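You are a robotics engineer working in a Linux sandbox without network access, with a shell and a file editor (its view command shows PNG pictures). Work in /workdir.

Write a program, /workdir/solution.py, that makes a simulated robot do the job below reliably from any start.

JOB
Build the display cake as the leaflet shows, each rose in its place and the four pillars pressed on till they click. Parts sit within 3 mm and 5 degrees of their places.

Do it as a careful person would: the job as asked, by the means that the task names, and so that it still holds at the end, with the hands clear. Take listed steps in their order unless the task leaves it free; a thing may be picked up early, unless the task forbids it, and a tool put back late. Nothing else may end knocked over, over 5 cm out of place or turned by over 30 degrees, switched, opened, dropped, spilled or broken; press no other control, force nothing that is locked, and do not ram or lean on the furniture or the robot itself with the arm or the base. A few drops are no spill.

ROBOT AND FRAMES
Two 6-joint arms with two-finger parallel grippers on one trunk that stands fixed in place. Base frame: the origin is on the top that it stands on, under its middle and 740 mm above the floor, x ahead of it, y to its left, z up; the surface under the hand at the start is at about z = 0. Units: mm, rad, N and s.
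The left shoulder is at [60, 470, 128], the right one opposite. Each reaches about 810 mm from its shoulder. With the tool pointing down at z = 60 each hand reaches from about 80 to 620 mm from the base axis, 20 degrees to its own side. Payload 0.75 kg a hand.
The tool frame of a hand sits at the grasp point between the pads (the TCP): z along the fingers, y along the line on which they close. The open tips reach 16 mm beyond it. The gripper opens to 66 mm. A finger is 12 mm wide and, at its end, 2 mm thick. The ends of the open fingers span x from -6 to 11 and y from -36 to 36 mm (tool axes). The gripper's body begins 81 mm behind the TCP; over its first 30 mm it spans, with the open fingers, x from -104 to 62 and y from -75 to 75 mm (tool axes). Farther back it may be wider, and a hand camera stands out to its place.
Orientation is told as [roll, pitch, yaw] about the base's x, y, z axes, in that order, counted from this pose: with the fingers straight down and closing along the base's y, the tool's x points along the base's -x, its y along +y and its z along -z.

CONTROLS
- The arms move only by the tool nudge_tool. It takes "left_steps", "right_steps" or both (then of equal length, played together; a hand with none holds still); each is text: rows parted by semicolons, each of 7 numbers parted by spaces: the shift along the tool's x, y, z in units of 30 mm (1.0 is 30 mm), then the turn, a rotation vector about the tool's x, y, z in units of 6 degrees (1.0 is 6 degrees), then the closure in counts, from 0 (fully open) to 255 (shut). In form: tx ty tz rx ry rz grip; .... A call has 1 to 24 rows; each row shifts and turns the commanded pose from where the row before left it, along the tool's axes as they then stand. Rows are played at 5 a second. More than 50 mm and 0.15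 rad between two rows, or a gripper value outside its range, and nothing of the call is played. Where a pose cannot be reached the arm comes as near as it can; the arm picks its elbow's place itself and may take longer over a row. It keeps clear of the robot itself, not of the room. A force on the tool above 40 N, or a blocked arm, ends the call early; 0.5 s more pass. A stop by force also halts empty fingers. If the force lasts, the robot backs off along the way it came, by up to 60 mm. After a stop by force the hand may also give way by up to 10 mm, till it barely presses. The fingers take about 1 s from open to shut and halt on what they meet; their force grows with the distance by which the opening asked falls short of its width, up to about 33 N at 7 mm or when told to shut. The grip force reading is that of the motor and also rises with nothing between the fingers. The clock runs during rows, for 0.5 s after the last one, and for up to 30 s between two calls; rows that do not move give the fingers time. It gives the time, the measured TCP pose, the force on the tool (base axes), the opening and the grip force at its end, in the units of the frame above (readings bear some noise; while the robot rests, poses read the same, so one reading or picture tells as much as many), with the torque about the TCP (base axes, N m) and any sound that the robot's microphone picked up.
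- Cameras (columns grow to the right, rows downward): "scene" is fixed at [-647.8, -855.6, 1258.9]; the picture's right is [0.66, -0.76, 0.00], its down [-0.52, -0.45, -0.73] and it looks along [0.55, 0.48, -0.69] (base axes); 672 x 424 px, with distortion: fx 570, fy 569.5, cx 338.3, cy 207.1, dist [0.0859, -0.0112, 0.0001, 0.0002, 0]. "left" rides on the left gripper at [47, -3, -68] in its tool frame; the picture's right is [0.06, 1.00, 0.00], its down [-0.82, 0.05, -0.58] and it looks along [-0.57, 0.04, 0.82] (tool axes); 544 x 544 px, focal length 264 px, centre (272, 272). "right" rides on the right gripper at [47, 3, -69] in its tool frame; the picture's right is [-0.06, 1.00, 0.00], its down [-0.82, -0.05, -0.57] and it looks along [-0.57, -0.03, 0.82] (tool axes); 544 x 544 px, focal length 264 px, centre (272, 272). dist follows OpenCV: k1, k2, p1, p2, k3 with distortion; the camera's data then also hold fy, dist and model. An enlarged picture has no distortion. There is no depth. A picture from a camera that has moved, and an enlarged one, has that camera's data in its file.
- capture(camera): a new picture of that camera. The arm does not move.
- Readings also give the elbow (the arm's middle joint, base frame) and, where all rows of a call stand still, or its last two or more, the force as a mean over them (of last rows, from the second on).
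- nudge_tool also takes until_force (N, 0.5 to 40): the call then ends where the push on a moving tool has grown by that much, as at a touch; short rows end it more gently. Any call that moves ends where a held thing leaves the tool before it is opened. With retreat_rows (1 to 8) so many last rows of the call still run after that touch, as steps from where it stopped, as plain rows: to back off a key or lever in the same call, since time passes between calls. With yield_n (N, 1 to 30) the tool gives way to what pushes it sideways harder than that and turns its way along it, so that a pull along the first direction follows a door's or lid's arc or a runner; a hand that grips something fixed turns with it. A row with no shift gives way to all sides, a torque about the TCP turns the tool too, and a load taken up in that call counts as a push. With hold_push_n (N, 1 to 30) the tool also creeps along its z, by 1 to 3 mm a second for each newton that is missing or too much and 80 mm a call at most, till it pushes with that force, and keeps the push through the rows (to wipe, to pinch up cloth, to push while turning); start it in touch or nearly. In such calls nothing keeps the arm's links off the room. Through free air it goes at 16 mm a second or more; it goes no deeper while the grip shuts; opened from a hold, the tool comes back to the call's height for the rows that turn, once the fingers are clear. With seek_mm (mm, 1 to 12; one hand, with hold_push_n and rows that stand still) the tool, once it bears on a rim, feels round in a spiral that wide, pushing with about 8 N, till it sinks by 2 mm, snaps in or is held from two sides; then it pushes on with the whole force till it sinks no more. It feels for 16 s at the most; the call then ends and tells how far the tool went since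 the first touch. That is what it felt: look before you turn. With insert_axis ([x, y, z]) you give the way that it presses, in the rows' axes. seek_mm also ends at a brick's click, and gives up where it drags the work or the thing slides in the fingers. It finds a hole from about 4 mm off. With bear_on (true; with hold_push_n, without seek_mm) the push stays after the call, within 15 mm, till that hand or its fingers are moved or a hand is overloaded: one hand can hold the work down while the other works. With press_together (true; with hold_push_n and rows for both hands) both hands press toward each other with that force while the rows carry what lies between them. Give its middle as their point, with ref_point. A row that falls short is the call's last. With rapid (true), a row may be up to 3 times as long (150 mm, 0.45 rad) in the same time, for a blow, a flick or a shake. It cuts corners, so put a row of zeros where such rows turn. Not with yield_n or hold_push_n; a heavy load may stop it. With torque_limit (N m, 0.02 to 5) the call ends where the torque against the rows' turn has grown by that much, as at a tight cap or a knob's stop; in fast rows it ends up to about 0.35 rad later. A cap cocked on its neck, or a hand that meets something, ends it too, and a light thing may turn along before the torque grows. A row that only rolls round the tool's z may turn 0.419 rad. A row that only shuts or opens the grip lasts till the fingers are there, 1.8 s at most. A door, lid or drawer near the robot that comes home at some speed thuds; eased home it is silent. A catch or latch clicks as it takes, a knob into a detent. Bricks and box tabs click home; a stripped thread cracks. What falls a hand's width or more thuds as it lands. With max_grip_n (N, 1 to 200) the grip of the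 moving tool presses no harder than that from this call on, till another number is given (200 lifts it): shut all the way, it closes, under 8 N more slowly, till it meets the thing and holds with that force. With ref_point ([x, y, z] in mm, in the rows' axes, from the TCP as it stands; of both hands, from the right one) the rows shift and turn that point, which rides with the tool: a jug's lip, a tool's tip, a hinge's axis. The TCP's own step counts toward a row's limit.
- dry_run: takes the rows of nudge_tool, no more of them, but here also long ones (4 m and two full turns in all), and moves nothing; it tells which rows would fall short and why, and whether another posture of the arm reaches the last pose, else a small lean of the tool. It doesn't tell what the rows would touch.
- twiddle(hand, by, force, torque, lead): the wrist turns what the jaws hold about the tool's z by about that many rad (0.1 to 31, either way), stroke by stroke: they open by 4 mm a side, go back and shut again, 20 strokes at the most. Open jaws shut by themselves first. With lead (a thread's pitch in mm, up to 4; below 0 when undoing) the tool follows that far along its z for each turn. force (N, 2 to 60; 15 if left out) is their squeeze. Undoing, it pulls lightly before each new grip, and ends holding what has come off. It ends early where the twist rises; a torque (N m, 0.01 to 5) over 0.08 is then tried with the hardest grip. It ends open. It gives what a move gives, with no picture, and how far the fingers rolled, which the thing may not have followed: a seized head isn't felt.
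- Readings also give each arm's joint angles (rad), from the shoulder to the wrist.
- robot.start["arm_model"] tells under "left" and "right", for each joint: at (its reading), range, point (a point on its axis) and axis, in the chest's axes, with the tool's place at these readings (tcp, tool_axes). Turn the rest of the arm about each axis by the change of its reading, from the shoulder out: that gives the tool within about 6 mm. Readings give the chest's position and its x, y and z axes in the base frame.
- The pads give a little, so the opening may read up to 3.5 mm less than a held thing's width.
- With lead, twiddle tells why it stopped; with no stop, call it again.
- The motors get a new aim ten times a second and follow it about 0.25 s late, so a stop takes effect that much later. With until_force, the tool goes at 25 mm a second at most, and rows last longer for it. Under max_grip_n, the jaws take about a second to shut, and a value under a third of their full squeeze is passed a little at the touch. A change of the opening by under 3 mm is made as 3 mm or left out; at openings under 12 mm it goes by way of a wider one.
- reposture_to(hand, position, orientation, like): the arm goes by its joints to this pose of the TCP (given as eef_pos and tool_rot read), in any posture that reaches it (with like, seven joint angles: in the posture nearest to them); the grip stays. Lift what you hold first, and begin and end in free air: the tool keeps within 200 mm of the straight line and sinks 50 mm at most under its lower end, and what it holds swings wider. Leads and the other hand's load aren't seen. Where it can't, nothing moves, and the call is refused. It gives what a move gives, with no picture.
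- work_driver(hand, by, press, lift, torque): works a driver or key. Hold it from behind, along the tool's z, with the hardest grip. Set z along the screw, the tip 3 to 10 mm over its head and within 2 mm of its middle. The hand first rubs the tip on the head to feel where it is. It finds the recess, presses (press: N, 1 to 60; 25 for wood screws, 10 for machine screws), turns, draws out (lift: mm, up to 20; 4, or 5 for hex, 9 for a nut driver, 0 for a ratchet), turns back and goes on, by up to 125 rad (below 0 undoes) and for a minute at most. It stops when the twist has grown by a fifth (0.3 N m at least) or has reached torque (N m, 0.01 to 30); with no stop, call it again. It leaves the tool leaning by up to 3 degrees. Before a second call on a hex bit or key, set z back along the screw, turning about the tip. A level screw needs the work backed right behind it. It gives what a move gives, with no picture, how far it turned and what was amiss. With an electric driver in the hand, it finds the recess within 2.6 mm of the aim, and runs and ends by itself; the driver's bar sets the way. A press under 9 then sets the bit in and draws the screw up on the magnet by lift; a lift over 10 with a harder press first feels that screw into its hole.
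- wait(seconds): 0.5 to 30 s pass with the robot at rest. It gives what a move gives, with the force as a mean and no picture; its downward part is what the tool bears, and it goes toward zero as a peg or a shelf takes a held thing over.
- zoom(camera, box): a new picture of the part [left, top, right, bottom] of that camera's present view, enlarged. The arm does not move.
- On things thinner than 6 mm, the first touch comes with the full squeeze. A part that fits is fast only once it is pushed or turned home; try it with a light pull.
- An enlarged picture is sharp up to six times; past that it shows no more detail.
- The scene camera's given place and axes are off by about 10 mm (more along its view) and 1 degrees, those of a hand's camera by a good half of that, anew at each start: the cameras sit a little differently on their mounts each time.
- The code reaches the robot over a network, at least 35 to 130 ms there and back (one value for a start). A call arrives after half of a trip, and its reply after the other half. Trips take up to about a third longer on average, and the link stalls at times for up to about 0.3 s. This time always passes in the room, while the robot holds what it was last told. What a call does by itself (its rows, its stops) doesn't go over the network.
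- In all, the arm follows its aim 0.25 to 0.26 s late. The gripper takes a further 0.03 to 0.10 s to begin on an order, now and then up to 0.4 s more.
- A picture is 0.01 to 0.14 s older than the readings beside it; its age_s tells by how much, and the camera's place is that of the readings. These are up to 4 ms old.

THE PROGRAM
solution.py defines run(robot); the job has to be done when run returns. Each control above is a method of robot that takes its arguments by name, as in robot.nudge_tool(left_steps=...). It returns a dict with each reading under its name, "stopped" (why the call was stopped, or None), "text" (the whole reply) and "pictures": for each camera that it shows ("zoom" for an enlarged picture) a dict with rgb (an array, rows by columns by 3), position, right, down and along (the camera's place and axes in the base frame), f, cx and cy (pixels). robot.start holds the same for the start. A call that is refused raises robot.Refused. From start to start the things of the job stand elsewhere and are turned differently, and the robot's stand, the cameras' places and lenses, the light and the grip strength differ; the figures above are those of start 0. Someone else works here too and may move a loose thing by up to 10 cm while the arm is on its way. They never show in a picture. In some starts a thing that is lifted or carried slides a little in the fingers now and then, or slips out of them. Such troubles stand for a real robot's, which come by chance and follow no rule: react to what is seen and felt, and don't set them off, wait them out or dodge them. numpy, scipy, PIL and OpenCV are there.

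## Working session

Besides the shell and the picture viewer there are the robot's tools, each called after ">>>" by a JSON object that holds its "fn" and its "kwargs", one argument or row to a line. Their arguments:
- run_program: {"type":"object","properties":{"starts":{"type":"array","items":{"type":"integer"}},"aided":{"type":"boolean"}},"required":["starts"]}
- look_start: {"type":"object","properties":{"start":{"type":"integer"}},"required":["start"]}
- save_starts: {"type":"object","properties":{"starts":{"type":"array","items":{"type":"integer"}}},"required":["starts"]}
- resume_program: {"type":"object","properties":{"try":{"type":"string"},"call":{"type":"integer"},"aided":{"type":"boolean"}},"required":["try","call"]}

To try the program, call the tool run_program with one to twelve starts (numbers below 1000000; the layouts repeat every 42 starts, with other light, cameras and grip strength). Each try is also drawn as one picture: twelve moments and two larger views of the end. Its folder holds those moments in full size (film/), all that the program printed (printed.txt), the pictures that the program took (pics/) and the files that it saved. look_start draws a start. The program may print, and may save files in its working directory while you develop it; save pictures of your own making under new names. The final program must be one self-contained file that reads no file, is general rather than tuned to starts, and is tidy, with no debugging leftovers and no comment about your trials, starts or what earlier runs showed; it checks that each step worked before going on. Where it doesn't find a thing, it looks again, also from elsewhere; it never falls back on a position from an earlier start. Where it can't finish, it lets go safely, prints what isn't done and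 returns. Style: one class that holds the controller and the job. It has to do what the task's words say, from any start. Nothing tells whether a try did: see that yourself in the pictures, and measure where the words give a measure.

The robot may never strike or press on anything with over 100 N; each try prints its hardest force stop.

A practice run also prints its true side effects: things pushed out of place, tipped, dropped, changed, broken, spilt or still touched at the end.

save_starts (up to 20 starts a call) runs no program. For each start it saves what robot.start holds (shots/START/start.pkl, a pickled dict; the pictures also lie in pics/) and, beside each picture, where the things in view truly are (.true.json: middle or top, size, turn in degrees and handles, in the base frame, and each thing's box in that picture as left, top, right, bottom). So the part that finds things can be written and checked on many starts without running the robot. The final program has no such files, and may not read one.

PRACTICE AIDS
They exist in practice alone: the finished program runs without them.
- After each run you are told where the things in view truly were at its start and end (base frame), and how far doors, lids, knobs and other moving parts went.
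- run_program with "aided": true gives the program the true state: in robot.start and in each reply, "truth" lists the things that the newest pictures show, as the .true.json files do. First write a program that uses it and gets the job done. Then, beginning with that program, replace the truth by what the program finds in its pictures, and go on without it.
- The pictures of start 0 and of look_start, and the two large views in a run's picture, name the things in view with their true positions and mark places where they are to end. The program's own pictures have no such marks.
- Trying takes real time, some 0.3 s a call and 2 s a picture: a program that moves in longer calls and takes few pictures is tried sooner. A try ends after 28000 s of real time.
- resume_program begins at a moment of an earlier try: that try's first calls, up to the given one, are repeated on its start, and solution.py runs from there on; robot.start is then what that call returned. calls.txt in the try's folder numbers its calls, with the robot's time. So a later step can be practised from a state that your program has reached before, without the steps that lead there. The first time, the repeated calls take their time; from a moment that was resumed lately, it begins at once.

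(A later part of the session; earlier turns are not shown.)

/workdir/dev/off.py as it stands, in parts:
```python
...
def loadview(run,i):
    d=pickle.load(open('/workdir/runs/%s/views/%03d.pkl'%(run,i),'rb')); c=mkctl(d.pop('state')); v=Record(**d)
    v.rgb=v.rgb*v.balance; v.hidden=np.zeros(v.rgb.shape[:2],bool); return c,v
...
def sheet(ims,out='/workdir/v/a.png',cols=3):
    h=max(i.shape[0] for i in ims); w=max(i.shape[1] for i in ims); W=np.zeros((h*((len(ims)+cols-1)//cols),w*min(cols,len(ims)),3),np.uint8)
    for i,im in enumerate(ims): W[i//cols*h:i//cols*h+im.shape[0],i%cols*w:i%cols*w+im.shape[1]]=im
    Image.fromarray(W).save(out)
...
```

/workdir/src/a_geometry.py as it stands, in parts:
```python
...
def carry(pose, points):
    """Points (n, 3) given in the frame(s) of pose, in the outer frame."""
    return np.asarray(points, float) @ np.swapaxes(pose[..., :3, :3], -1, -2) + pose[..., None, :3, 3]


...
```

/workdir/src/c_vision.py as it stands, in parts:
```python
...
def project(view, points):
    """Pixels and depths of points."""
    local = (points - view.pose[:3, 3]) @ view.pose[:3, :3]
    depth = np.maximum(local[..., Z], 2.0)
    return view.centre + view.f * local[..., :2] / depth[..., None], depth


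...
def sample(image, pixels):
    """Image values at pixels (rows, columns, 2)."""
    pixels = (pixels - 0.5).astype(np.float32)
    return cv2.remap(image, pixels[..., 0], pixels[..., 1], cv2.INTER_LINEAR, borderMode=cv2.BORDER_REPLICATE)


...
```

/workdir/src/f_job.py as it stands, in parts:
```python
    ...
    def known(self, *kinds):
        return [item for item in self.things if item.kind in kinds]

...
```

```bash
cd /workdir && cat src/e_motion.py
```

```text
# ---------------------------------------------------------------- controller


class CakeBuilder:
    """Drives the two arms and builds the cake."""

    def __init__(self, robot):
        self.robot = robot
        self.random = np.random.default_rng(0)
        self.errors = {hand: np.zeros(17) for hand in HANDS}
        self.joints, self.opening, self.force = {}, {}, {}
        self.note(robot.start)
        self.command = dict(self.joints)
        self.trim = {hand: np.zeros(6) for hand in HANDS}
        self.closure = dict.fromkeys(HANDS, 0)
        self.held = dict.fromkeys(HANDS)
        self.mount = {hand: inverse(arm_links(hand, self.joints[hand])[2])
                      @ camera_pose(robot.start["pictures"][hand]) for hand in HANDS}
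        self.balance = {hand: np.ones(3, np.float32) for hand in HANDS}
        self.table = np.array([(-100.0, -560.0), (600.0, 560.0)])
        self.things = [thing("trunk", np.eye(4), TRUNK), thing("arm bases", np.eye(4), ARM_BASES)]
        self.cake = None

    # --- the arms as read and as they truly stand

    def note(self, reply):
        for hand in HANDS:
            tool = shift(*reply[hand + "_eef_pos"])
            tool[:3, :3] = Rotation.from_euler("xyz", reply[hand + "_tool_rot"]).as_matrix()
            self.joints[hand] = arm_joints(hand, tool @ DOWN)
            self.opening[hand] = reply[hand + "_opening"]
            self.force[hand] = np.array(reply[hand + "_contact_force"], float)
        self.reply = reply

    def base_error(self, hand):
        shoulder = shift(*SHOULDER[hand])
        return shoulder @ twist(np.r_[self.errors[hand][6:11], 0]) @ inverse(shoulder)

    def links(self, hand, joints=None):
        """True poses of upper arm, forearm and tool at these joint readings."""
        joints = self.joints[hand] if joints is None else joints
        base = self.base_error(hand)
        return [base @ link for link in arm_links(hand, joints + self.errors[hand][:6])]

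    def tool(self, hand, joints=None):
        return self.links(hand, joints)[2]

    def eye(self, hand):
        """The camera's true pose in the tool frame."""
        return self.mount[hand] @ twist(self.errors[hand][11:])

    def joints_for(self, hand, tool):
        """Joint readings at which the tool truly has these pose(s)."""
        joints = arm_joints(hand, inverse(self.base_error(hand)) @ tool) - self.errors[hand][:6]
        joints[..., (3, 5)] = (joints[..., (3, 5)] + np.pi) % (2 * np.pi) - np.pi
        return joints

    # --- collisions

    def balls(self, hand, joints=None, opening=None, load=None):
        """Centres (..., n, 3) and radii of balls that fill an arm: load, fingers, hand, links."""
        upper, fore, tool = self.links(hand, joints)
        fingers = finger_balls(self.opening[hand] if opening is None else opening)
        groups = [(tool, fingers), (tool, HAND_BALLS), (fore, FORE_BALLS), (upper, UPPER_BALLS)]
        load = load or self.held[hand]
        if load:
            groups.insert(0, (tool @ load.pose, shape_balls(load.shape)))
        return (np.concatenate([carry(pose, b[:, :3]) for pose, b in groups], -2),
                np.concatenate([b[:, 3] + 4 * (b[:, 3] > 12) for _, b in groups]))

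    def thing_gaps(self, centres, radii, skip=()):
        """For each piece of each thing, how far each set of balls (n, balls, 3) is from it."""
        gaps = []
        for item in self.things:
            if any(item is other for other in skip):
                continue
            local = carry(inverse(item.pose), centres)
            low = np.min([p.middle - p.half for p in item.shape], 0) - FAR
            high = np.max([p.middle + p.half for p in item.shape], 0) + FAR
            rows, columns = np.nonzero(np.all((local > low - radii[:, None]) & (local < high + radii[:, None]), -1))
            for solid in item.shape if len(rows) else ():
                gap = np.full(len(centres), FAR)
                np.minimum.at(gap, rows, depth_outside(solid, local[rows, columns]) - radii[columns])
                gaps.append(gap)
        return gaps

    def gaps(self, hand, joints, opening=None, load=None, skip=(), other_arm=True):
        """Distances (obstacles, n) from the arm at joints (n, 6) to all that it must not touch."""
        centres, radii = self.balls(hand, joints, opening, load)
        walls = np.minimum(self.table[1, :2] - centres[..., :2], centres[..., Y:Z] - self.table[0, Y]).min(-1)
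        gaps = [(centres[..., Z] - radii).min(1), (walls - radii).min(1) - 5]
        gaps += self.thing_gaps(centres, radii, skip)
        links = len(FORE_BALLS) + len(UPPER_BALLS)
        own = length(centres[:, :-links - 3, None] - centres[:, None, -links:])
        gaps.append((own - radii[:-links - 3, None] - radii[-links:]).min((1, 2)) + 8)
        if other_arm:
            others, sizes = self.balls(OTHER[hand])
            apart = cdist(centres.reshape(-1, 3), others) - sizes
            gaps.append((apart.min(1).reshape(len(joints), -1) - radii).min(1) - 5)
        gaps = np.minimum(gaps, FAR)
        gaps[0, np.any((joints < JOINT_LOW) | (joints > JOINT_HIGH), 1)] = -1
        return gaps

    def strain(self, hand, tools, least=1.0, **options):
        """How awkward each tool pose is; infinite where it is out of reach or collides."""
        joints = self.joints_for(hand, tools).reshape(-1, 6)
        room = np.minimum(joints - JOINT_LOW, JOINT_HIGH - joints)
        cost, inside = np.full(len(joints), np.inf), room.min(1) > 0.015
        if inside.any():
            gaps = self.gaps(hand, joints[inside], **options)
            awkward = (np.sum(np.maximum(1 - gaps / 16, 0) ** 2, 0) * 2
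                       + np.sum(np.maximum(1 - room[inside] / 0.25, 0) ** 2, 1)
                       + 0.1 * joints[inside, 3] ** 2 + 0.03 * joints[inside, 5] ** 2)
            cost[inside] = np.where(gaps.min(0) >= least, awkward, np.inf)
        return cost.reshape(tools.shape[:-2])

    # --- motion

    def rows(self, hand, path):
        poses = arm_links(hand, np.vstack([self.command[hand], path]))[2]
        steps = untwist(inverse(poses[:-1]) @ poses[1:]) / np.repeat([30, 6 * DEG], 3)
        return {hand + "_steps": "; ".join(" ".join(f"{v:.5f}" for v in step) + f" {self.closure[hand]}"
                                           for step in steps)}

    def joint_line(self, hand, first, last, step):
        """Joint angles from first to last, with the tool moving about step (mm) between them."""
        probes = self.tool(hand, np.linspace(first, last, 9))
        moves = untwist(inverse(probes[:-1]) @ probes[1:])
        way = 8 * max(length(moves[:, :3]).max(), 260 * length(moves[:, 3:]).max())
        count = int(max(way, 220 * abs(last - first).max()) / step) + 1
        return np.linspace(first, last, count + 1)[1:]

    def play(self, hand, path, **options):
        """Plays commanded joint angles; tells whether the arm got through them."""
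        for start in range(0, len(path), 24):
            rows = path[start:start + 24]
            self.note(self.robot.nudge_tool(**self.rows(hand, rows), **options))
            self.command[hand] = rows[-1]
            if self.reply["stopped"] or "out of reach" in self.reply["text"]:
                self.command[hand], self.trim[hand] = self.joints[hand], np.zeros(6)
                return False
        return True

    def drive(self, hand, joints, step=30):
        """Moves the joints in a straight line to these readings."""
        return self.play(hand, self.joint_line(hand, self.command[hand], joints + self.trim[hand], step))

    def steer(self, hand, tool, step=12):
        """One short, straight move to a tool pose, allowing for the joints' friction."""
        now, goal = self.tool(hand), self.joints_for(hand, tool)
        count = int(length(untwist(inverse(now) @ tool) * (1, 1, 1, 200, 200, 200)) / step) + 1
        lead = self.trim[hand] + JOINT_FRICTION * np.tanh((goal - self.joints[hand]) / 0.002)
        done = self.play(hand, self.joints_for(hand, between(now, tool, count)) + lead)
        if done:
            self.trim[hand] = self.trim[hand] + 0.7 * np.clip(goal - self.joints[hand], -0.02, 0.02)
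        return done

    def settle(self, hand, tool, within=0.6):
        """Steers to a tool pose until the tool is within that many mm of it."""
        for _ in range(10):
            if length(untwist(inverse(self.tool(hand)) @ tool) * (1, 1, 1, 30, 30, 30)) < within:
                break
            if not self.steer(hand, tool):
                return False
        return True

    def route(self, hand, goal):
        """Joint angles of the corners of a free way to the goal, or None."""
        start = self.joints[hand]
        ends = np.array([start, goal])
        tools = self.tool(hand, ends)
        spare = self.gaps(hand, ends).min(0) - 1
        raised = self.joints_for(hand, shift(z=[[30], [70], [130], [200]]) @ tools).reshape(-1, 6)
        raised = np.clip(raised, JOINT_LOW + 0.02, JOINT_HIGH - 0.02)
        for count in (0, 40, 200):
            scattered = start + (goal - start) * self.random.random((count, 1))
            scattered += self.random.normal((0, -0.3, 0, 0, 0, 0), (0.4, 0.35, 0.4, 0.4, 0.4, 0.4), (count, 6))
            nodes = np.vstack([raised, scattered])
            nodes = np.vstack([ends, nodes[self.gaps(hand, nodes).min(0) > 12]])
            costs = cdist(nodes * JOINT_WEIGHT, nodes * JOINT_WEIGHT) + 0.15
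            free = set()
            for _ in range(60):
                before, chain = dijkstra(costs, indices=0, return_predecessors=True)[1], [1]
                while chain[0] > 0:
                    chain.insert(0, before[chain[0]])
                if chain[0] < 0:
                    break
                for a, b in set(zip(chain, chain[1:])) - free:
                    line = self.joint_line(hand, nodes[a], nodes[b], 12)
                    away = cdist(self.tool(hand, line)[:, :3, 3], tools[:, :3, 3])
                    if np.any(self.gaps(hand, line).min(0) < np.minimum((spare + 0.2 * away).min(1), 22)):
                        costs[a, b] = costs[b, a] = 0
                        break
                    free.add((a, b))
                else:
                    return nodes[chain[1:]]
        return None

    def travel(self, hand, tool):
        """Takes the tool to a pose by a free way; tells whether it got there."""
        corners = self.route(hand, self.joints_for(hand, tool))
        if corners is None:
            return False
        return all(self.drive(hand, joints, 20 if self.held[hand] else 32) for joints in corners)

    def grip(self, hand, opening, force=200):
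        self.closure[hand] = int(np.clip(255 * (1 - opening / FULL_OPENING), 0, 255))
        self.play(hand, np.array([self.command[hand]] * 2), max_grip_n=force)

    def rest(self, seconds=1.5):
        self.note(self.robot.wait(seconds=seconds))

    def park(self, hand):
        """Draws a hand back over its own side of the table, well above everything."""
        swing, reach, height = grid([20, 0, 35], [260, 220, 300], [330, 380])
        swing = SIDE[hand] * swing * DEG
        tools = shift(*SHOULDER[hand][:2], height) @ turn(Z, swing) @ shift(x=reach) @ DOWN
        order = np.argsort(self.strain(hand, tools, 15))
        return any(self.travel(hand, tool) for tool in tools[order[:3]])

    # --- pictures

    def camera(self, hand):
        """What the hand's camera would see now, as a view without a picture."""
        picture = self.robot.start["pictures"][hand]
        return Record(pose=self.tool(hand) @ self.eye(hand), f=picture["f"], size=len(picture["rgb"]),
                      centre=np.array([picture["cx"], picture["cy"]]))

    def look(self, hand, point=None, width=None):
        """A view from a hand's camera: all of it, or enlarged to width (mm) round a point."""
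        camera = self.camera(hand)
        if point is None:
            picture = self.robot.capture(camera=hand)["pictures"][hand]
        else:
            pixel, depth = project(camera, point)
            half = int(np.clip(width / 2 * camera.f / depth, 46, camera.size / 2))
            u, v = (int(p) for p in np.clip(pixel, half, camera.size - half))
            picture = self.robot.zoom(camera=hand, box=[u - half, v - half, u + half, v + half])["pictures"]["zoom"]
        joints = arm_joints(hand, camera_pose(picture) @ inverse(self.mount[hand]))
        return Record(hand=hand, joints=joints, arms=[self.balls(h, joints if h == hand else None) for h in HANDS],
                      pose=self.tool(hand, joints) @ self.eye(hand), f=picture["f"],
                      centre=np.array([picture["cx"], picture["cy"]]), rgb=picture["rgb"] * self.balance[hand],
                      hidden=np.zeros(picture["rgb"].shape[:2], bool))

    def mask(self, view, point=None, skip=()):
        """Marks what the arms and the known things hide of a point, or else all that they cover."""
        hidden = np.zeros(view.rgb.shape[:2], np.uint8)
        eye = view.pose[:3, 3]
        for centres, radii in view.arms:
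            pixels, depths = project(view, centres)
            seen = (depths > 1.2 * radii + 4) & (radii > 0) & (abs(pixels).max(1) < 2e4)
            if point is not None:
                seen &= length(centres - eye) - radii < length(point - eye) + 5
            sizes = (radii + 0.5) * view.f * length(centres - eye) / depths ** 2
            for pixel, size in zip(pixels[seen], sizes[seen]):
                cv2.circle(hidden, tuple(int(p) for p in pixel), int(size), 1, -1)
        for item in self.things:
            if any(item is other for other in skip):
                continue
            shape = item.shape
            if point is not None:
                way = carry(inverse(item.pose), [point, point + unit(eye - point)])
                shape = [p for p in shape if np.diff(depth_outside(p, way))[0] < 0]
            hidden[draw(view, shape, item.pose)[0] >= 0] = 1
        view.hidden = cv2.dilate(hidden, np.ones((5, 5), np.uint8)) > 0
        return view

    def aims(self, hand, point, distance, elevation, azimuth, roll, pitch):
        """Tool poses from which the camera sees a point (angles in degrees)."""
        return (shift(*point) @ turn(Z, azimuth * DEG) @ turn(Y, (elevation - 90) * DEG) @ shift(z=distance) @ DOWN
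                @ turn(Z, (90 + roll) * DEG) @ turn(X, pitch * DEG) @ inverse(self.eye(hand)))

    # --- calibration

    def calibrate(self, hand, sightings):
        """Looks at the cake from many postures and learns the arm's errors from that."""
        low, high = (190, 30, -180, -70, -8), (380, 88, 180, 70, 14)
        drawn = self.random.uniform(low, high, (1500, 5)).T
        tools = self.aims(hand, self.cake.pose[:3, 3] + (0, 0, 70), *drawn)
        tools = tools[self.strain(hand, tools, 25) < 1.2]
        postures, chosen = self.joints_for(hand, tools), [self.joints[hand]]
        for _ in range(CALIBRATION_VIEWS):
            chosen.append(postures[cdist(postures * POSTURE_WEIGHT, np.array(chosen) * POSTURE_WEIGHT).min(1).argmax()])
        tools = list(self.tool(hand, np.array(chosen[1:])))
        while tools:
            away = length((self.joints_for(hand, np.array(tools)) - self.joints[hand]) * JOINT_WEIGHT)
            if self.travel(hand, tools.pop(away.argmin())):
                self.rest(0.6)
                known = sum(s.hand == hand for s in sightings) > 2
                self.sight_cake(self.look(hand, self.cake.pose[:3, 3] + (0, 0, 60), 280 if known else 350), sightings)
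        return sum(s.hand == hand for s in sightings) >= 5

    def sight_cake(self, view, sightings):
        """Measures the cake in a view and brings arms and cake into line with all such views."""
        pose = measure_cake(self.mask(view, skip=self.things), self.cake and self.cake.pose)
        if pose is None:
            return
        if not any(s.hand == view.hand for s in sightings):
            self.balance[view.hand] = white_balance(view, pose)
        if not self.cake:
            self.cake = thing("bottom tier", standing(pose))
        sightings.append(Record(hand=view.hand, joints=view.joints, cake=inverse(view.pose) @ pose))
        start, top = self.cake.pose, shift(z=PLATE_TOP)

        def residuals(x):
            self.errors = dict(zip(HANDS, x[:34].reshape(2, 17) * ERROR_SPREAD))
            self.cake.pose = start @ shift(x[34], x[35]) @ turn(Z, x[36] / 100)
            gaps = [x[:34]]
            for hand in {s.hand for s in sightings}:
                joints, cakes = map(np.array, zip(*[(s.joints, s.cake) for s in sightings if s.hand == hand]))
                off = untwist(inverse(self.cake.pose @ top) @ self.tool(hand, joints) @ self.eye(hand) @ cakes @ top)
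                off = (off / (0.25, 0.25, 0.3, 0.002, 0.002, 0.0015)).ravel()
                gaps.append(off / (1 + off ** 2 / 9) ** 0.25)
            return np.concatenate(gaps)

        guess = np.r_[np.ravel([self.errors[hand] / ERROR_SPREAD for hand in HANDS]), 0, 0, 0]
        residuals(least_squares(residuals, guess, max_nfev=12).x)
```

```bash
cd /workdir && cat src/f_job.py dev/hooks.py dev/x2.py dev/off.py dev/mk.sh
```

```text
    # --- getting to know the table

    def prepare(self):
        """Finds the cake and calibrates both arms on it, keeping high above the unknown table."""
        self.things += [thing("unknown", np.eye(4), [box("none", (-100, 700), (-700, 700), (0, 125))]),
                        thing("unknown", shift(x=395) @ turn(Y, LEAFLET_LEAN),
                              [box("none", (0, 200), (-700, 700), (0, 310))])]
        sightings = []
        for hand in HANDS:
            self.grip(hand, FULL_OPENING)
            self.park(hand)
        for hand in HANDS:
            for x, y in ((310, 0), (240, 80), (380, -80), (240, -80), (380, 80)):
                tools = self.aims(hand, (x, y, 60), *grid([330, 380], [55, 70], SIDE[hand] * np.r_[30:80:15], [0], [5]))
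                if self.travel(hand, tools[self.strain(hand, tools, 25).argmin()]):
                    self.sight_cake(self.look(hand), sightings)
                if any(s.hand == hand for s in sightings):
                    break
            if not (self.cake and self.calibrate(hand, sightings) and self.park(hand)):
                return False
        self.things.append(self.cake)
        return True

    def known(self, *kinds):
        return [item for item in self.things if item.kind in kinds]

    def forget(self, items):
        self.things = [item for item in self.things if not any(item is other for other in items)]

    def on_table(self, points):
        return np.all((points[..., :2] > self.table[0] + 15) & (points[..., :2] < self.table[1] - 15), -1)

    def take_viewpoint(self, hand, point, distance, elevation, azimuth=(-180, 180), pitch=(0, 10), clear=20, skip=()):
        """Moves a hand to where its camera has a free sight, clear mm wide, of a point."""
        low, high = np.transpose([distance, elevation, azimuth, (-40, 40), pitch])
        drawn = self.random.uniform(low, high, (500, 5)).T
        tools = self.aims(hand, point, *drawn)
        costs = self.strain(hand, tools, 10) + 0.3 * length((self.joints_for(hand, tools) - self.joints[hand])
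                                                            * JOINT_WEIGHT)
        good = np.argsort(costs)[:min(np.isfinite(costs).sum(), 150)]
        if not len(good):
            return False
        costs = costs[good] + 3 * self.blocked(hand, tools[good], point, clear, skip)
        return any(self.travel(hand, tool) for tool in tools[good[np.argsort(costs)[:3]]])

    def blocked(self, hand, tools, point, clear, skip):
        """How far (0 to 1 and more) things and the other arm reach into the sight of a point."""
        eyes = (tools @ self.eye(hand))[:, :3, 3]
        share = np.linspace(0.08, 0.9, 20)
        line, radii = point + share[:, None] * (eyes - point)[:, None], clear * (1 - share)
        others, sizes = self.balls(OTHER[hand])
        arm = (cdist(line.reshape(-1, 3), others[sizes > 0]) - sizes[sizes > 0]).min(1).reshape(len(eyes), -1)
        gaps = self.thing_gaps(line, radii, [*skip, *self.known("unknown")]) + [(arm - radii).min(1)]
        return np.sum(np.maximum(-np.array(gaps), 0), 0) / clear

    def overview(self, hand, x, y):
        """A wide view of the table round a point, or None."""
        if self.take_viewpoint(hand, np.array([x, y, 20.0]), (310, 380), (60, 88), pitch=(8, 18), clear=80):
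            self.rest(0.5)
            return self.look(hand)
        return None

    def missing(self, kind):
        return LOOSE[kind].count - len(self.known(kind))

    def collect(self, views):
        """Adds to the known things all the missing ones that these views show."""
        for kind in LOOSE:
            found = []
            for view in views if self.missing(kind) else ():
                found += spot(self.mask(view, skip=self.known("unknown")), kind, 0, self.on_table)
            for fit in sorted(found, key=lambda fit: -fit.score):
                middle = middle_of(SHAPES[kind], fit.pose)
                if self.missing(kind) and all(length(middle - middle_of(item.shape, item.pose)) > 18
                                              for item in self.known(*LOOSE)):
                    self.things.append(thing(kind, fit.pose))

    def survey(self):
        """Finds the table's edges, the leaflet and the loose things."""
        views = []
        for hand in HANDS:
            for x, y in ((140, 140), (190, 340), (400, 400), (450, 190)):
                views.append(self.overview(hand, x, -SIDE[hand] * y))
            self.park(hand)
        views = [self.mask(view, skip=self.known("unknown")) for view in views if view]
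        self.table = table_limits(views)
        leaflet = spot_leaflet(views, self.cake.pose[X, 3], self.table[1, X] - 60)
        if leaflet is None:
            return False
        self.things.append(thing("leaflet", leaflet))
        self.collect(views)
        self.forget(self.known("unknown"))
        return True

    def read_leaflet(self):
        """The order of the small roses, or None."""
        leaflet = self.known("leaflet")[0]
        panel = carry(leaflet.pose, [(0, -105, 55)])[0]
        hand = "left" if panel[Y] > 0 else "right"
        facing = heading(leaflet.pose) / DEG + 180
        for _ in range(5):
            if self.take_viewpoint(hand, panel, (220, 330), (25, 55), (facing - 35, facing + 35), clear=50,
                                   skip=[leaflet]):
                order = read_rose_order(self.look(hand, panel, 200), leaflet.pose)
                if order:
                    return order
        return None


# ======================= development hooks
import pickle, time, traceback, os
np.set_printoptions(precision=2,suppress=True,linewidth=200)
class Dev(CakeBuilder):
    def __init__(s,robot):
        s.lf=open('log.txt','w'); s.nv=0; s.truth={}; s.t0=time.time(); s.ncall=0
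        super().__init__(robot); os.makedirs('views',exist_ok=True)
    def log(s,*a):
        print('[%d %.0f v%d]'%(s.ncall,s.reply['clock'],s.nv),*a,file=s.lf); s.lf.flush()
    def note(s,reply):
        super().note(reply); s.ncall+=1
        if reply.get('stopped') or 'out of reach' in reply['text'] or 'sound' in reply['text'] or 'click' in reply['text']:
            s.log('NOTE',reply.get('stopped'),[l for l in reply['text'].split('\n') if not l.startswith(('left_','right_','chest','clock')) and 'joints allow' not in l])
    def look(s,hand,point=None,width=None):
        v=super().look(hand,point,width); s.ncall+=1; v.id=s.nv; s.nv+=1
        d=dict(vars(v)); d['rgb']=np.round(v.rgb/s.balance[hand]).astype(np.uint8); d['balance']=s.balance[hand]; d.pop('hidden'); d['state']=s.state()
        pickle.dump(d,open('views/%03d.pkl'%v.id,'wb')); return v
    def state(s): return {k:v for k,v in vars(s).items() if k not in('robot','lf','reply')}
    def save(s,name): pickle.dump((s.state(),s.robot.start),open(name+'.pkl','wb')); s.log('SAVED',name)
    def sight_cake(s,view,sightings):
        n=len(sightings); super().sight_cake(view,sightings); s.sightings=sightings
        if len(sightings)==n: s.log('cake not seen',view.hand)
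        else: sightings[-1].id=view.id
    def travel(s,hand,tool):
        t=time.process_time(); ok=super().travel(hand,tool)
        if not ok: s.log('travel failed',hand,tool[:3,3])
        elif length(s.tool(hand)[:3,3]-tool[:3,3])>12: s.log('travel off',hand,s.tool(hand)[:3,3]-tool[:3,3])
        return ok
    def report_cal(s):
        top=shift(z=PLATE_TOP)
        for h in HANDS:
            r=np.array([untwist(inverse(s.cake.pose@top)@s.tool(h,x.joints)@s.eye(h)@x.cake@top) for x in s.sightings if x.hand==h])
            e=s.errors[h]; s.log(h,len(r),'rms',np.sqrt((r**2).mean(0))*[1,1,1,1e3,1e3,1e3],'off',e[:6]/DEG,'base',e[6:9],e[9:11]/DEG,'cam',e[11:14],e[14:]/DEG,'wb',s.balance[h])
        s.log('cake',untwist(s.cake.pose)*[1,1,1,57.3,57.3,57.3])
def run(robot):
    c=Dev(robot)
    try: experiment(c)
    except Exception: c.log(traceback.format_exc()); print(traceback.format_exc()[-600:])
    c.log('real time',time.time()-c.t0,'cpu',time.process_time())
def report_things(c):
    T=c.robot.start.get('truth') or []
    for t in c.known(*LOOSE,'leaflet'):
        z=t.pose[:3,Z]; c.log('  ',t.kind,middle_of(t.shape,t.pose),'tilt %.0f az %.0f head %.0f'%(np.arccos(z[2])/DEG,np.arctan2(z[1],z[0])/DEG,heading(t.pose)/DEG))
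def experiment(c):
    c.log(c.prepare()); c.report_cal(); c.save('cal')
    c.log(c.survey(),c.table); report_things(c); c.save('survey')
    c.log(c.read_leaflet()); c.park('right'); shots=[]
    c.things.append(thing("unknown", np.eye(4), [box("none", (-100, 700), (-700, 700), (0, 45))]))
    for kind in ('upper plate','pillar','top tier','topper','red rose','pink rose','yellow rose','white rose'):
        for t in c.known(kind)[:2]:
            p=middle_of(t.shape,t.pose); h='left' if p[1]>-50 else 'right'
            if kind=='top tier': c.park('right')
            for el in ((12,25),(30,45),(60,80)):
                if c.take_viewpoint(h,p,(130,200) if span_of(t.shape)<90 else (180,250),el,skip=[t]):
                    c.rest(.5); shots.append((kind,t.pose,c.look(h,p,span_of(t.shape)*1.5).id))
    pickle.dump(shots,open('shots.pkl','wb'))
import sys,pickle,glob,json,time
exec(''.join(open(f).read() for f in sorted(glob.glob('/workdir/src/[a-h]_*.py'))))
np.set_printoptions(precision=2,suppress=True,linewidth=200)
from PIL import Image
def mkview(P):
    return Record(pose=camera_pose(P),f=P['f'],centre=np.array([P['cx'],P['cy']]),rgb=P['rgb'].astype(np.float32),hidden=np.zeros(P['rgb'].shape[:2],bool))
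def mkctl(state):
    c=CakeBuilder.__new__(CakeBuilder); vars(c).update(state); c.robot=Record(start=pickle.load(open('/workdir/shots/0/start.pkl','rb'))); return c
def loadview(run,i):
    d=pickle.load(open('/workdir/runs/%s/views/%03d.pkl'%(run,i),'rb')); c=mkctl(d.pop('state')); v=Record(**d)
    v.rgb=v.rgb*v.balance; v.hidden=np.zeros(v.rgb.shape[:2],bool); return c,v
def overlay(view,items,reach=1,k=1,flip=True,text=''):
    im=cv2.resize(np.clip(view.rgb,0,255).astype(np.uint8),None,fx=k,fy=k,interpolation=cv2.INTER_AREA if k<1 else cv2.INTER_CUBIC)
    hid=cv2.resize(view.hidden.astype(np.uint8),None,fx=k,fy=k)>0
    im[hid&~ndimage.binary_erosion(hid)]=(80,80,255)
    for shape,pose in items:
        e=find_edges(view,shape,pose,reach); u=project(view,carry(pose,e.points))[0]; g=edge_gaps(e,pose)
        for p,f,gg,n in zip(u,e.found,g,0.2*reach+0.3*e.size+e.slack):
            cv2.circle(im,tuple(int(v) for v in (p*k-.5)*16),14,(0,255,0) if f and abs(gg)<2*n else (255,0,255) if f else (255,255,0),-1,cv2.LINE_AA,4)
    im=np.ascontiguousarray(im[::-1,::-1] if flip else im); cv2.putText(im,str(text),(3,14),0,.45,(255,255,0),1); return im
def sheet(ims,out='/workdir/v/a.png',cols=3):
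    h=max(i.shape[0] for i in ims); w=max(i.shape[1] for i in ims); W=np.zeros((h*((len(ims)+cols-1)//cols),w*min(cols,len(ims)),3),np.uint8)
    for i,im in enumerate(ims): W[i//cols*h:i//cols*h+im.shape[0],i%cols*w:i%cols*w+im.shape[1]]=im
    Image.fromarray(W).save(out)
def sup_gaps(e,shape,pose):
    g=np.zeros(len(e.points))
    for i in set(e.pieces):
        m=e.pieces==i; u=project(e.view,carry(pose,shape[i].points))[0]
        g[m]=((e.normals[m]@u.T).max(1)-np.sum(e.spots[m]*e.normals[m],1))*e.size[m]
    return g
def fit_shape(groups,build,par,spread,reaches=(2,1.5,1,1,.6,.6),fixed=(),sig=3,verbose=True):
    """groups: list of [views,pose]; optimises par (dict) and poses"""
    keys=[k for k in par if k not in fixed]; p0=dict(par); spread=np.array(spread,float); org=[g[1] for g in groups]; st=[np.zeros(6) for g in groups]
    def P(i,x):
        m=shift(*org[i][:3,3]); return m@twist(x*spread)@inverse(m)@org[i]
    for reach in reaches:
        sh=build(par); shs=[build({**par,k:par[k]+1e-2}) for k in keys]
        H=np.eye(len(keys))/sig**2; g=np.array([par[k]-p0[k] for k in keys])/sig**2; back=[]; meds=[]
        for i,(views,_) in enumerate(groups):
            E=[find_edges(v,sh,P(i,st[i]),reach) for v in views]; N=[.2*reach+.3*e.size+e.slack for e in E]
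            res=lambda s,x:np.concatenate([(sup_gaps(e,s,P(i,x))/n)[e.found] for e,n in zip(E,N)])
            r=res(sh,st[i])
            J=np.stack([(res(sh,st[i]+d)-r)/1e-4 for d in np.eye(6)*1e-4]+[(res(s,st[i])-r)/1e-2 for s in shs],1)
            w=1/(1+r**2); A=J.T@(J*w[:,None]); b=J.T@(w*r); A[:6,:6]+=np.eye(6); b[:6]+=st[i]
            Ai=np.linalg.inv(A[:6,:6]); H+=A[6:,6:]-A[6:,:6]@Ai@A[:6,6:]; g+=b[6:]-A[6:,:6]@Ai@b[:6]; back.append((Ai,A[:6,6:],b[:6]))
            meds.append(np.median(abs(np.concatenate([(sup_gaps(e,sh,P(i,st[i]))/e.size)[e.found] for e in E]))))
        dx=-np.linalg.solve(H,g)
        for k,v in zip(keys,dx): par[k]+=v
        for i,(Ai,B,b) in enumerate(back):
            st[i]=st[i]-Ai@(b+B@dx); groups[i][1]=P(i,st[i])
    if verbose: print(' '.join('%s=%.2f(%.2f)'%(k,par[k],s) for k,s in zip(keys,np.sqrt(np.diag(np.linalg.inv(H))))),'| med px %.2f'%np.median(meds))
    return par
#!/bin/bash
cd /workdir; cat src/[a-h]_*.py dev/hooks.py dev/$1.py > solution.py; python -m py_compile solution.py
```

```bash
cd /workdir && dev/mk.sh x2 && wc -l solution.py
```

```text
1122 solution.py
```

>>> {"fn": "run_program", "kwargs": {
  "starts": [0,2,5,13]
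}}

```text
start 0: the program ran to its end; ended at 315 s after 182 calls; force stops 0; side effects: none; picture: runs/013_start0/film.png
truly, at the start (base frame, mm): bottom tier middle [300.0, 0.0, 49.0], turned -90.0 degrees; red paste rose middle [493.0, 217.0, 18.0], turned -178.0 degrees; pink paste rose middle [93.0, 335.0, 18.0], turned 123.0 degrees; yellow paste rose middle [392.0, 319.0, 18.0], turned 120.0 degrees; white paste rose middle [113.0, 167.0, 18.0], turned 11.0 degrees; upper plate middle [375.0, -215.0, 17.0], turned -90.0 degrees; top tier middle [381.0, 208.0, 24.0], turned -85.0 degrees; heart topper middle [441.0, 396.0, 31.0], turned -65.0 degrees; cake pillar middle [118.0, -69.0, 11.0], turned 83.0 degrees; cake pillar middle [356.0, -330.0, 11.0], turned -90.0 degrees; cake pillar middle [240.0, -383.0, 11.0], turned 177.0 degrees; cake pillar middle [166.0, -287.0, 11.0], turned 112.0 degrees; flower block middle [270.0, 275.0, 12.0], turned -90.0 degrees; display cake leaflet middle [558.0, -250.0, 133.0], turned -91.0 degrees
truly, at the end (base frame, mm): bottom tier middle [300.0, 0.0, 49.0], turned -90.0 degrees; red paste rose middle [493.0, 217.0, 18.0], turned -178.0 degrees; pink paste rose middle [93.0, 335.0, 18.0], turned 123.0 degrees; yellow paste rose middle [392.0, 319.0, 18.0], turned 120.0 degrees; white paste rose middle [113.0, 167.0, 18.0], turned 11.0 degrees; upper plate middle [375.0, -215.0, 17.0], turned -90.0 degrees; top tier middle [381.0, 208.0, 24.0], turned -85.0 degrees; heart topper middle [441.0, 396.0, 31.0], turned -65.0 degrees; cake pillar middle [118.0, -69.0, 11.0], turned 83.0 degrees; cake pillar middle [356.0, -330.0, 11.0], turned -90.0 degrees; cake pillar middle [240.0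, -383.0, 11.0], turned 177.0 degrees; cake pillar middle [166.0, -287.0, 11.0], turned 112.0 degrees; flower block middle [270.0, 275.0, 12.0], turned -90.0 degrees; display cake leaflet middle [558.0, -250.0, 133.0], turned -91.0 degrees

start 2: the program ran to its end; ended at 286 s after 174 calls; force stops 0; side effects: none; picture: runs/013_start2/film.png
truly, at the start (base frame, mm): bottom tier middle [350.0, 46.0, 49.0], turned -91.0 degrees; red paste rose middle [370.0, 299.0, 22.0], turned -146.0 degrees; pink paste rose middle [583.0, 383.0, 18.0], turned -119.0 degrees; yellow paste rose middle [172.0, 259.0, 18.0], turned 25.0 degrees; white paste rose middle [503.0, 402.0, 18.0], turned -12.0 degrees; upper plate middle [415.0, -180.0, 17.0], turned -104.0 degrees; top tier middle [553.0, 177.0, 24.0], turned -4.0 degrees; heart topper middle [148.0, 335.0, 31.0], turned 73.0 degrees; cake pillar middle [178.0, -180.0, 11.0], turned -58.0 degrees; cake pillar middle [249.0, -250.0, 11.0], turned -107.0 degrees; cake pillar middle [214.0, -376.0, 11.0], turned -175.0 degrees; cake pillar middle [398.0, -349.0, 11.0], turned 108.0 degrees; flower block middle [320.0, 325.0, 12.0], turned -90.0 degrees; display cake leaflet middle [628.0, -236.0, 133.0], turned -89.0 degrees
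truly, at the end (base frame, mm): bottom tier middle [350.0, 46.0, 49.0], turned -91.0 degrees; red paste rose middle [370.0, 299.0, 22.0], turned -146.0 degrees; pink paste rose middle [583.0, 383.0, 18.0], turned -119.0 degrees; yellow paste rose middle [172.0, 259.0, 18.0], turned 25.0 degrees; white paste rose middle [503.0, 402.0, 18.0], turned -12.0 degrees; upper plate middle [350.0, -205.0, 17.0], turned -99.0 degrees; top tier middle [553.0, 177.0, 24.0], turned -4.0 degrees; heart topper middle [148.0, 335.0, 31.0], turned 73.0 degrees; cake pillar middle [178.0, -180.0, 11.0], turned -58.0 degrees; cake pillar middle [249.0, -250.0, 11.0], turned -107.0 degrees; cake pillar middle [214.0, -376.0, 11.0], turned -175.0 degrees; cake pillar middle [398.0, -349.0, 11.0], turned 108.0 degrees; flower block middle [320.0, 325.0, 12.0], turned -90.0 degrees; display cake leaflet middle [628.0, -236.0, 133.0], turned -89.0 degrees

start 5: the program ran to its end; ended at 301 s after 175 calls; force stops 0; side effects: none; picture: runs/013_start5/film.png
truly, at the start (base frame, mm): bottom tier middle [336.0, -66.0, 49.0], turned -91.0 degrees; red paste rose middle [477.0, 339.0, 18.0], turned -153.0 degrees; pink paste rose middle [128.0, -7.0, 18.0], turned -84.0 degrees; yellow paste rose middle [445.0, 439.0, 18.0], turned -154.0 degrees; white paste rose middle [420.0, 283.0, 18.0], turned -92.0 degrees; upper plate middle [431.0, -310.0, 17.0], turned -75.0 degrees; top tier middle [469.0, 178.0, 24.0], turned 114.0 degrees; heart topper middle [125.0, 269.0, 31.0], turned -73.0 degrees; cake pillar middle [288.0, -255.0, 11.0], turned 54.0 degrees; cake pillar middle [385.0, -468.0, 11.0], turned -26.0 degrees; cake pillar middle [216.0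, -333.0, 11.0], turned 92.0 degrees; cake pillar middle [279.0, -506.0, 11.0], turned 153.0 degrees; flower block middle [320.0, 225.0, 12.0], turned -90.0 degrees; display cake leaflet middle [627.0, -302.0, 133.0], turned -90.0 degrees
truly, at the end (base frame, mm): bottom tier middle [336.0, -66.0, 49.0], turned -91.0 degrees; red paste rose middle [477.0, 339.0, 18.0], turned -153.0 degrees; pink paste rose middle [128.0, -7.0, 18.0], turned -84.0 degrees; yellow paste rose middle [445.0, 439.0, 18.0], turned -154.0 degrees; white paste rose middle [420.0, 283.0, 18.0], turned -92.0 degrees; upper plate middle [431.0, -310.0, 17.0], turned -75.0 degrees; top tier middle [469.0, 178.0, 24.0], turned 114.0 degrees; heart topper middle [125.0, 269.0, 31.0], turned -73.0 degrees; cake pillar middle [288.0, -255.0, 11.0], turned 54.0 degrees; cake pillar middle [385.0, -468.0, 11.0], turned -26.0 degrees; cake pillar middle [216.0, -333.0, 11.0], turned 92.0 degrees; cake pillar middle [279.0, -506.0, 11.0], turned 153.0 degrees; flower block middle [320.0, 225.0, 12.0], turned -90.0 degrees; display cake leaflet middle [627.0, -302.0, 133.0], turned -90.0 degrees

start 13: the program ran to its end; ended at 305 s after 177 calls; force stops 0; side effects: none; picture: runs/013_start13/film.png
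truly, at the start (base frame, mm): bottom tier middle [314.0, -62.0, 49.0], turned -85.0 degrees; red paste rose middle [472.0, 266.0, 18.0], turned 84.0 degrees; pink paste rose middle [209.0, 141.0, 18.0], turned 0.0 degrees; yellow paste rose middle [138.0, 298.0, 18.0], turned 103.0 degrees; white paste rose middle [190.0, 228.0, 18.0], turned 97.0 degrees; upper plate middle [401.0, -471.0, 17.0], turned -148.0 degrees; top tier middle [566.0, 129.0, 24.0], turned 20.0 degrees; heart topper middle [520.0, 283.0, 31.0], turned -105.0 degrees; cake pillar middle [120.0, -339.0, 11.0], turned 148.0 degrees; cake pillar middle [284.0, -295.0, 11.0], turned -83.0 degrees; cake pillar middle [468.0, -339.0, 11.0], turned 166.0 degrees; cake pillar middle [229.0, -437.0, 11.0], turned 28.0 degrees; flower block middle [320.0, 225.0, 12.0], turned -90.0 degrees; display cake leaflet middle [631.0, -290.0, 133.0], turned -90.0 degrees
truly, at the end (base frame, mm): bottom tier middle [314.0, -62.0, 49.0], turned -85.0 degrees; red paste rose middle [472.0, 266.0, 18.0], turned 84.0 degrees; pink paste rose middle [209.0, 141.0, 18.0], turned 0.0 degrees; yellow paste rose middle [138.0, 298.0, 18.0], turned 103.0 degrees; white paste rose middle [190.0, 228.0, 18.0], turned 97.0 degrees; upper plate middle [401.0, -471.0, 17.0], turned -148.0 degrees; top tier middle [566.0, 129.0, 24.0], turned 20.0 degrees; heart topper middle [520.0, 283.0, 31.0], turned -105.0 degrees; cake pillar middle [120.0, -339.0, 11.0], turned 148.0 degrees; cake pillar middle [284.0, -295.0, 11.0], turned -83.0 degrees; cake pillar middle [468.0, -339.0, 11.0], turned 166.0 degrees; cake pillar middle [229.0, -437.0, 11.0], turned 28.0 degrees; flower block middle [320.0, 225.0, 12.0], turned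 -90.0 degrees; display cake leaflet middle [631.0, -290.0, 133.0], turned -90.0 degrees
```

```bash
cd /workdir && for k in 0 2 5 13; do echo == $k; cut -c1-230 runs/013_start$k/log.txt; done
```

```text
== 0
[33 60 v8] travel off left [  2.53  -1.9  -16.18]
[79 152 v22] True
[79 152 v22] left 11 rms [0.08 0.08 0.12 1.01 0.69 0.51] off [-0.48  0.27 -0.6   0.4   1.67 -0.49] base [-0.05  2.48  0.71] [-0.01 -0.01] cam [ 1.37 -1.74 -6.  ] [-0.19 -0.1  -0.07] wb [0.92 1.01 1.08]
[79 152 v22] right 11 rms [0.15 0.13 0.18 0.75 1.09 1.13] off [-1.28  0.18  0.28  5.17 -1.25 -0.24] base [ 0.05 -2.48  1.54] [ 0.23 -0.34] cam [-0.21 -2.79 -2.03] [ 0.87 -0.6  -0.43] wb [1.01 1.   0.99]
[79 152 v22] cake [300.55   3.35   0.     0.     0.     0.37]
[79 152 v22] SAVED cal
[108 193 v30] True [[-115. -625.]
 [ 675.  635.]]
[108 193 v30]    leaflet [ 557.48 -244.91  120.18] tilt 27 az -1 head -1
[108 193 v30]    block [268.43 274.01  10.6 ] tilt 2 az -50 head 0
[108 193 v30]    upper plate [ 375.85 -212.17   17.05] tilt 0 az -65 head 0
[108 193 v30]    top tier [383.47 210.88  24.21] tilt 1 az 126 head -10
[108 193 v30]    topper [438.95 400.82  31.24] tilt 1 az 9 head 26
[108 193 v30]    pillar [ 241.4  -381.65   11.52] tilt 91 az 177 head -1
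[108 193 v30]    pillar [ 358.14 -327.16   11.49] tilt 91 az -89 head 91
[108 193 v30]    pillar [118.81 -68.46  11.36] tilt 91 az -95 head 85
[108 193 v30]    pillar [ 167.07 -285.62   11.64] tilt 91 az 112 head -68
[108 193 v30]    red rose [492.21 221.32  18.4 ] tilt 90 az -89 head -85
[108 193 v30]    pink rose [ 89.67 338.17  18.02] tilt 0 az -49 head -10
[108 193 v30]    yellow rose [390.48 323.52  18.04] tilt 0 az -178 head -8
[108 193 v30]    white rose [ 97.88 158.72  11.98] tilt 55 az 38 head 38
[108 193 v30] SAVED survey
[108 193 v30] None
[183 315 v51] real time 290.15064549446106 cpu 39.042679928
== 2
[36 68 v10] travel off left [  0.99  -2.06 -12.24]
[75 142 v22] True
[75 142 v22] left 11 rms [0.13 0.13 0.09 0.51 1.05 0.58] off [ 0.02 -0.69 -0.46 -0.62  0.97  3.19] base [ 0.01 -1.29  0.65] [0.17 0.78] cam [ 7.2  -2.59  6.13] [ 0.58  0.25 -0.13] wb [0.95 0.99 1.08]
[75 142 v22] right 11 rms [0.15 0.21 0.22 1.08 1.07 0.63] off [ 0.16  0.15 -0.45 -0.07 -0.03 -2.74] base [-0.01  1.29  0.72] [0.09 0.27] cam [-3.84  3.46 -7.32] [-0.16  0.13  0.04] wb [0.94 1.01 1.06]
[75 142 v22] cake [351.3   46.27   0.     0.     0.    -0.93]
[75 142 v22] SAVED cal
[105 185 v30] True [[ -65. -575.]
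 [ 725.  675.]]
[105 185 v30]    leaflet [ 628.24 -234.23  120.39] tilt 27 az 1 head 1
[105 185 v30]    block [321.04 325.62  11.78] tilt 0 az 105 head 0
[105 185 v30]    upper plate [ 415.42 -179.84   17.28] tilt 1 az 48 head 7
[105 185 v30]    top tier [551.03 176.16  24.24] tilt 1 az 99 head -2
[105 185 v30]    topper [148.83 334.45  31.14] tilt 1 az -140 head 162
[105 185 v30]    pillar [ 216.5  -376.18   11.78] tilt 91 az -175 head 5
[105 185 v30]    pillar [ 400.25 -348.79   11.85] tilt 91 az 108 head -71
[105 185 v30]    pillar [ 180.94 -181.73   11.63] tilt 91 az -58 head 123
[105 185 v30]    pillar [ 250.63 -249.63   11.62] tilt 91 az -106 head 74
[105 185 v30]    red rose [371.18 300.44  21.52] tilt 180 az -64 head -180
[105 185 v30]    pink rose [601.83 387.04  11.99] tilt 55 az -175 head -175
[105 185 v30]    yellow rose [171.86 256.5   18.05] tilt 0 az 39 head -4
[105 185 v30]    white rose [520.58 407.67  11.98] tilt 55 az -161 head -161
[105 185 v30] SAVED survey
[105 185 v30] None
[175 286 v50] real time 268.24785232543945 cpu 34.350254006
== 5
[14 24 v3] travel off left [ -0.1   -0.84 -14.53]
[23 43 v6] travel off left [  0.05  -2.12 -13.72]
[77 150 v22] True
[77 150 v22] left 11 rms [0.06 0.1  0.17 0.52 0.56 0.39] off [ 0.86 -0.1  -0.18 -3.47 -0.79  1.72] base [-0.07  0.15  1.86] [0.31 0.04] cam [-0.3   2.74  4.19] [-0.25 -0.3  -0.29] wb [0.95 1.01 1.05]
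[77 150 v22] right 11 rms [0.16 0.57 0.15 6.31 1.12 7.62] off [-0.15  0.05  0.14  1.45 -2.36 -0.12] base [ 0.07 -0.15  1.9 ] [-0.04 -0.03] cam [ 8.2  -4.05  5.29] [-0.47  0.68  0.3 ] wb [0.95 0.99 1.07]
[77 150 v22] cake [340.41 -62.55   0.     0.     0.    -0.86]
[77 150 v22] SAVED cal
[108 197 v30] True [[ -65. -675.]
 [ 735.  585.]]
[108 197 v30]    leaflet [ 630.36 -297.4   120.48] tilt 27 az 0 head -0
[108 197 v30]    block [324.18 229.18  10.6 ] tilt 2 az -180 head 0
[108 197 v30]    upper plate [ 435.87 -306.47   17.33] tilt 0 az -91 head -5
[108 197 v30]    top tier [471.15 180.86  23.87] tilt 0 az -29 head 4
[108 197 v30]    topper [128.21 270.87  31.08] tilt 0 az 159 head 15
[108 197 v30]    pillar [ 392.47 -464.08   11.63] tilt 91 az -26 head 155
[108 197 v30]    pillar [ 293.37 -252.17   11.83] tilt 91 az 54 head -125
[108 197 v30]    pillar [ 285.54 -502.77   12.02] tilt 91 az 154 head -25
[108 197 v30]    pillar [ 221.81 -330.21   11.96] tilt 91 az 92 head -86
[108 197 v30]    red rose [480.58 343.97  18.42] tilt 90 az 115 head 103
[108 197 v30]    pink rose [123.78   9.52  11.97] tilt 55 az -59 head -59
[108 197 v30]    yellow rose [447.93 445.1   18.07] tilt 0 az -138 head 7
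[108 197 v30]    white rose [425.06 288.23  18.06] tilt 0 az -153 head 8
[108 197 v30] SAVED survey
[108 197 v30] None
[176 301 v50] real time 267.8636202812195 cpu 34.249067072
== 13
[11 19 v2] travel off left [ -0.5   -1.48 -16.  ]
[20 35 v5] travel off left [  0.88  -2.01 -11.83]
[23 41 v6] travel off left [  1.43  -1.25 -13.23]
[68 128 v20] travel off right [ -0.37   3.15 -13.73]
[75 142 v22] True
[75 142 v22] left 11 rms [0.12 0.13 0.18 0.75 0.49 0.68] off [-0.94  0.39  0.23  2.95 -1.3  -1.06] base [0.03 1.92 2.46] [-0.26 -0.38] cam [-3.2   7.26 -4.74] [-0.02 -0.04  0.09] wb [0.96 1.01 1.03]
[75 142 v22] right 11 rms [0.13 0.09 0.11 0.92 1.33 0.68] off [-0.57  0.25 -0.38  1.96 -0.76  0.46] base [-0.03 -1.92  1.53] [ 0.04 -0.01] cam [ 2.97  0.97 -9.98] [0.19 0.36 0.21] wb [0.93 0.99 1.09]
[75 142 v22] cake [319.04 -62.68   0.     0.     0.     4.84]
[75 142 v22] SAVED cal
[105 189 v30] True [[ -65. -685.]
 [ 735.  575.]]
[105 189 v30]    leaflet [ 634.29 -290.52  120.46] tilt 27 az -0 head -0
[105 189 v30]    upper plate [ 406.71 -471.64   17.09] tilt 0 az -142 head -5
[105 189 v30]    top tier [570.73 128.73  23.93] tilt 0 az 87 head 4
[105 189 v30]    topper [524.61 282.5   31.05] tilt 0 az -129 head -13
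[105 189 v30]    pillar [ 124.35 -340.51   11.94] tilt 91 az 148 head -34
[105 189 v30]    pillar [ 288.26 -295.61   11.98] tilt 91 az -83 head 97
[105 189 v30]    pillar [ 474.33 -339.61   11.78] tilt 91 az 166 head -15
[105 189 v30]    pillar [ 233.83 -439.37   11.47] tilt 91 az 28 head -152
[105 189 v30]    red rose [475.45 265.98  18.45] tilt 90 az -5 head 178
[105 189 v30]    pink rose [213.65 139.02  18.03] tilt 0 az 73 head -4
[105 189 v30]    yellow rose [141.11 298.02  18.06] tilt 0 az -70 head 9
[105 189 v30]    white rose [192.69 227.81  18.05] tilt 0 az 24 head -3
[105 189 v30] SAVED survey
[105 189 v30] None
[137 252 v38] travel off left [ -1.43   1.13 -13.69]
[178 305 v50] real time 263.3953604698181 cpu 35.529886564
```

```bash
cd /workdir && cat > dev/t10.py <<'E'
exec(open('/workdir/dev/off.py').read())
ims=[]
for k in (0,2,5,13):
    c,v=loadview('013_start%d'%k,30); leaflet=c.known('leaflet')[0].pose
    across, up = np.meshgrid(np.arange(10, -220, -0.5), np.arange(170, -10, -0.5))
    page = sample(v.rgb, project(v, carry(leaflet, np.stack([0 * up, across, up], -1)))[0])
    ims+= [cv2.resize(np.clip(v.rgb,0,255).astype(np.uint8),(360,360)),np.clip(page,0,255).astype(np.uint8)]
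sheet(ims,cols=4)
E
python dev/t10.py
```

```text
(no output)
```

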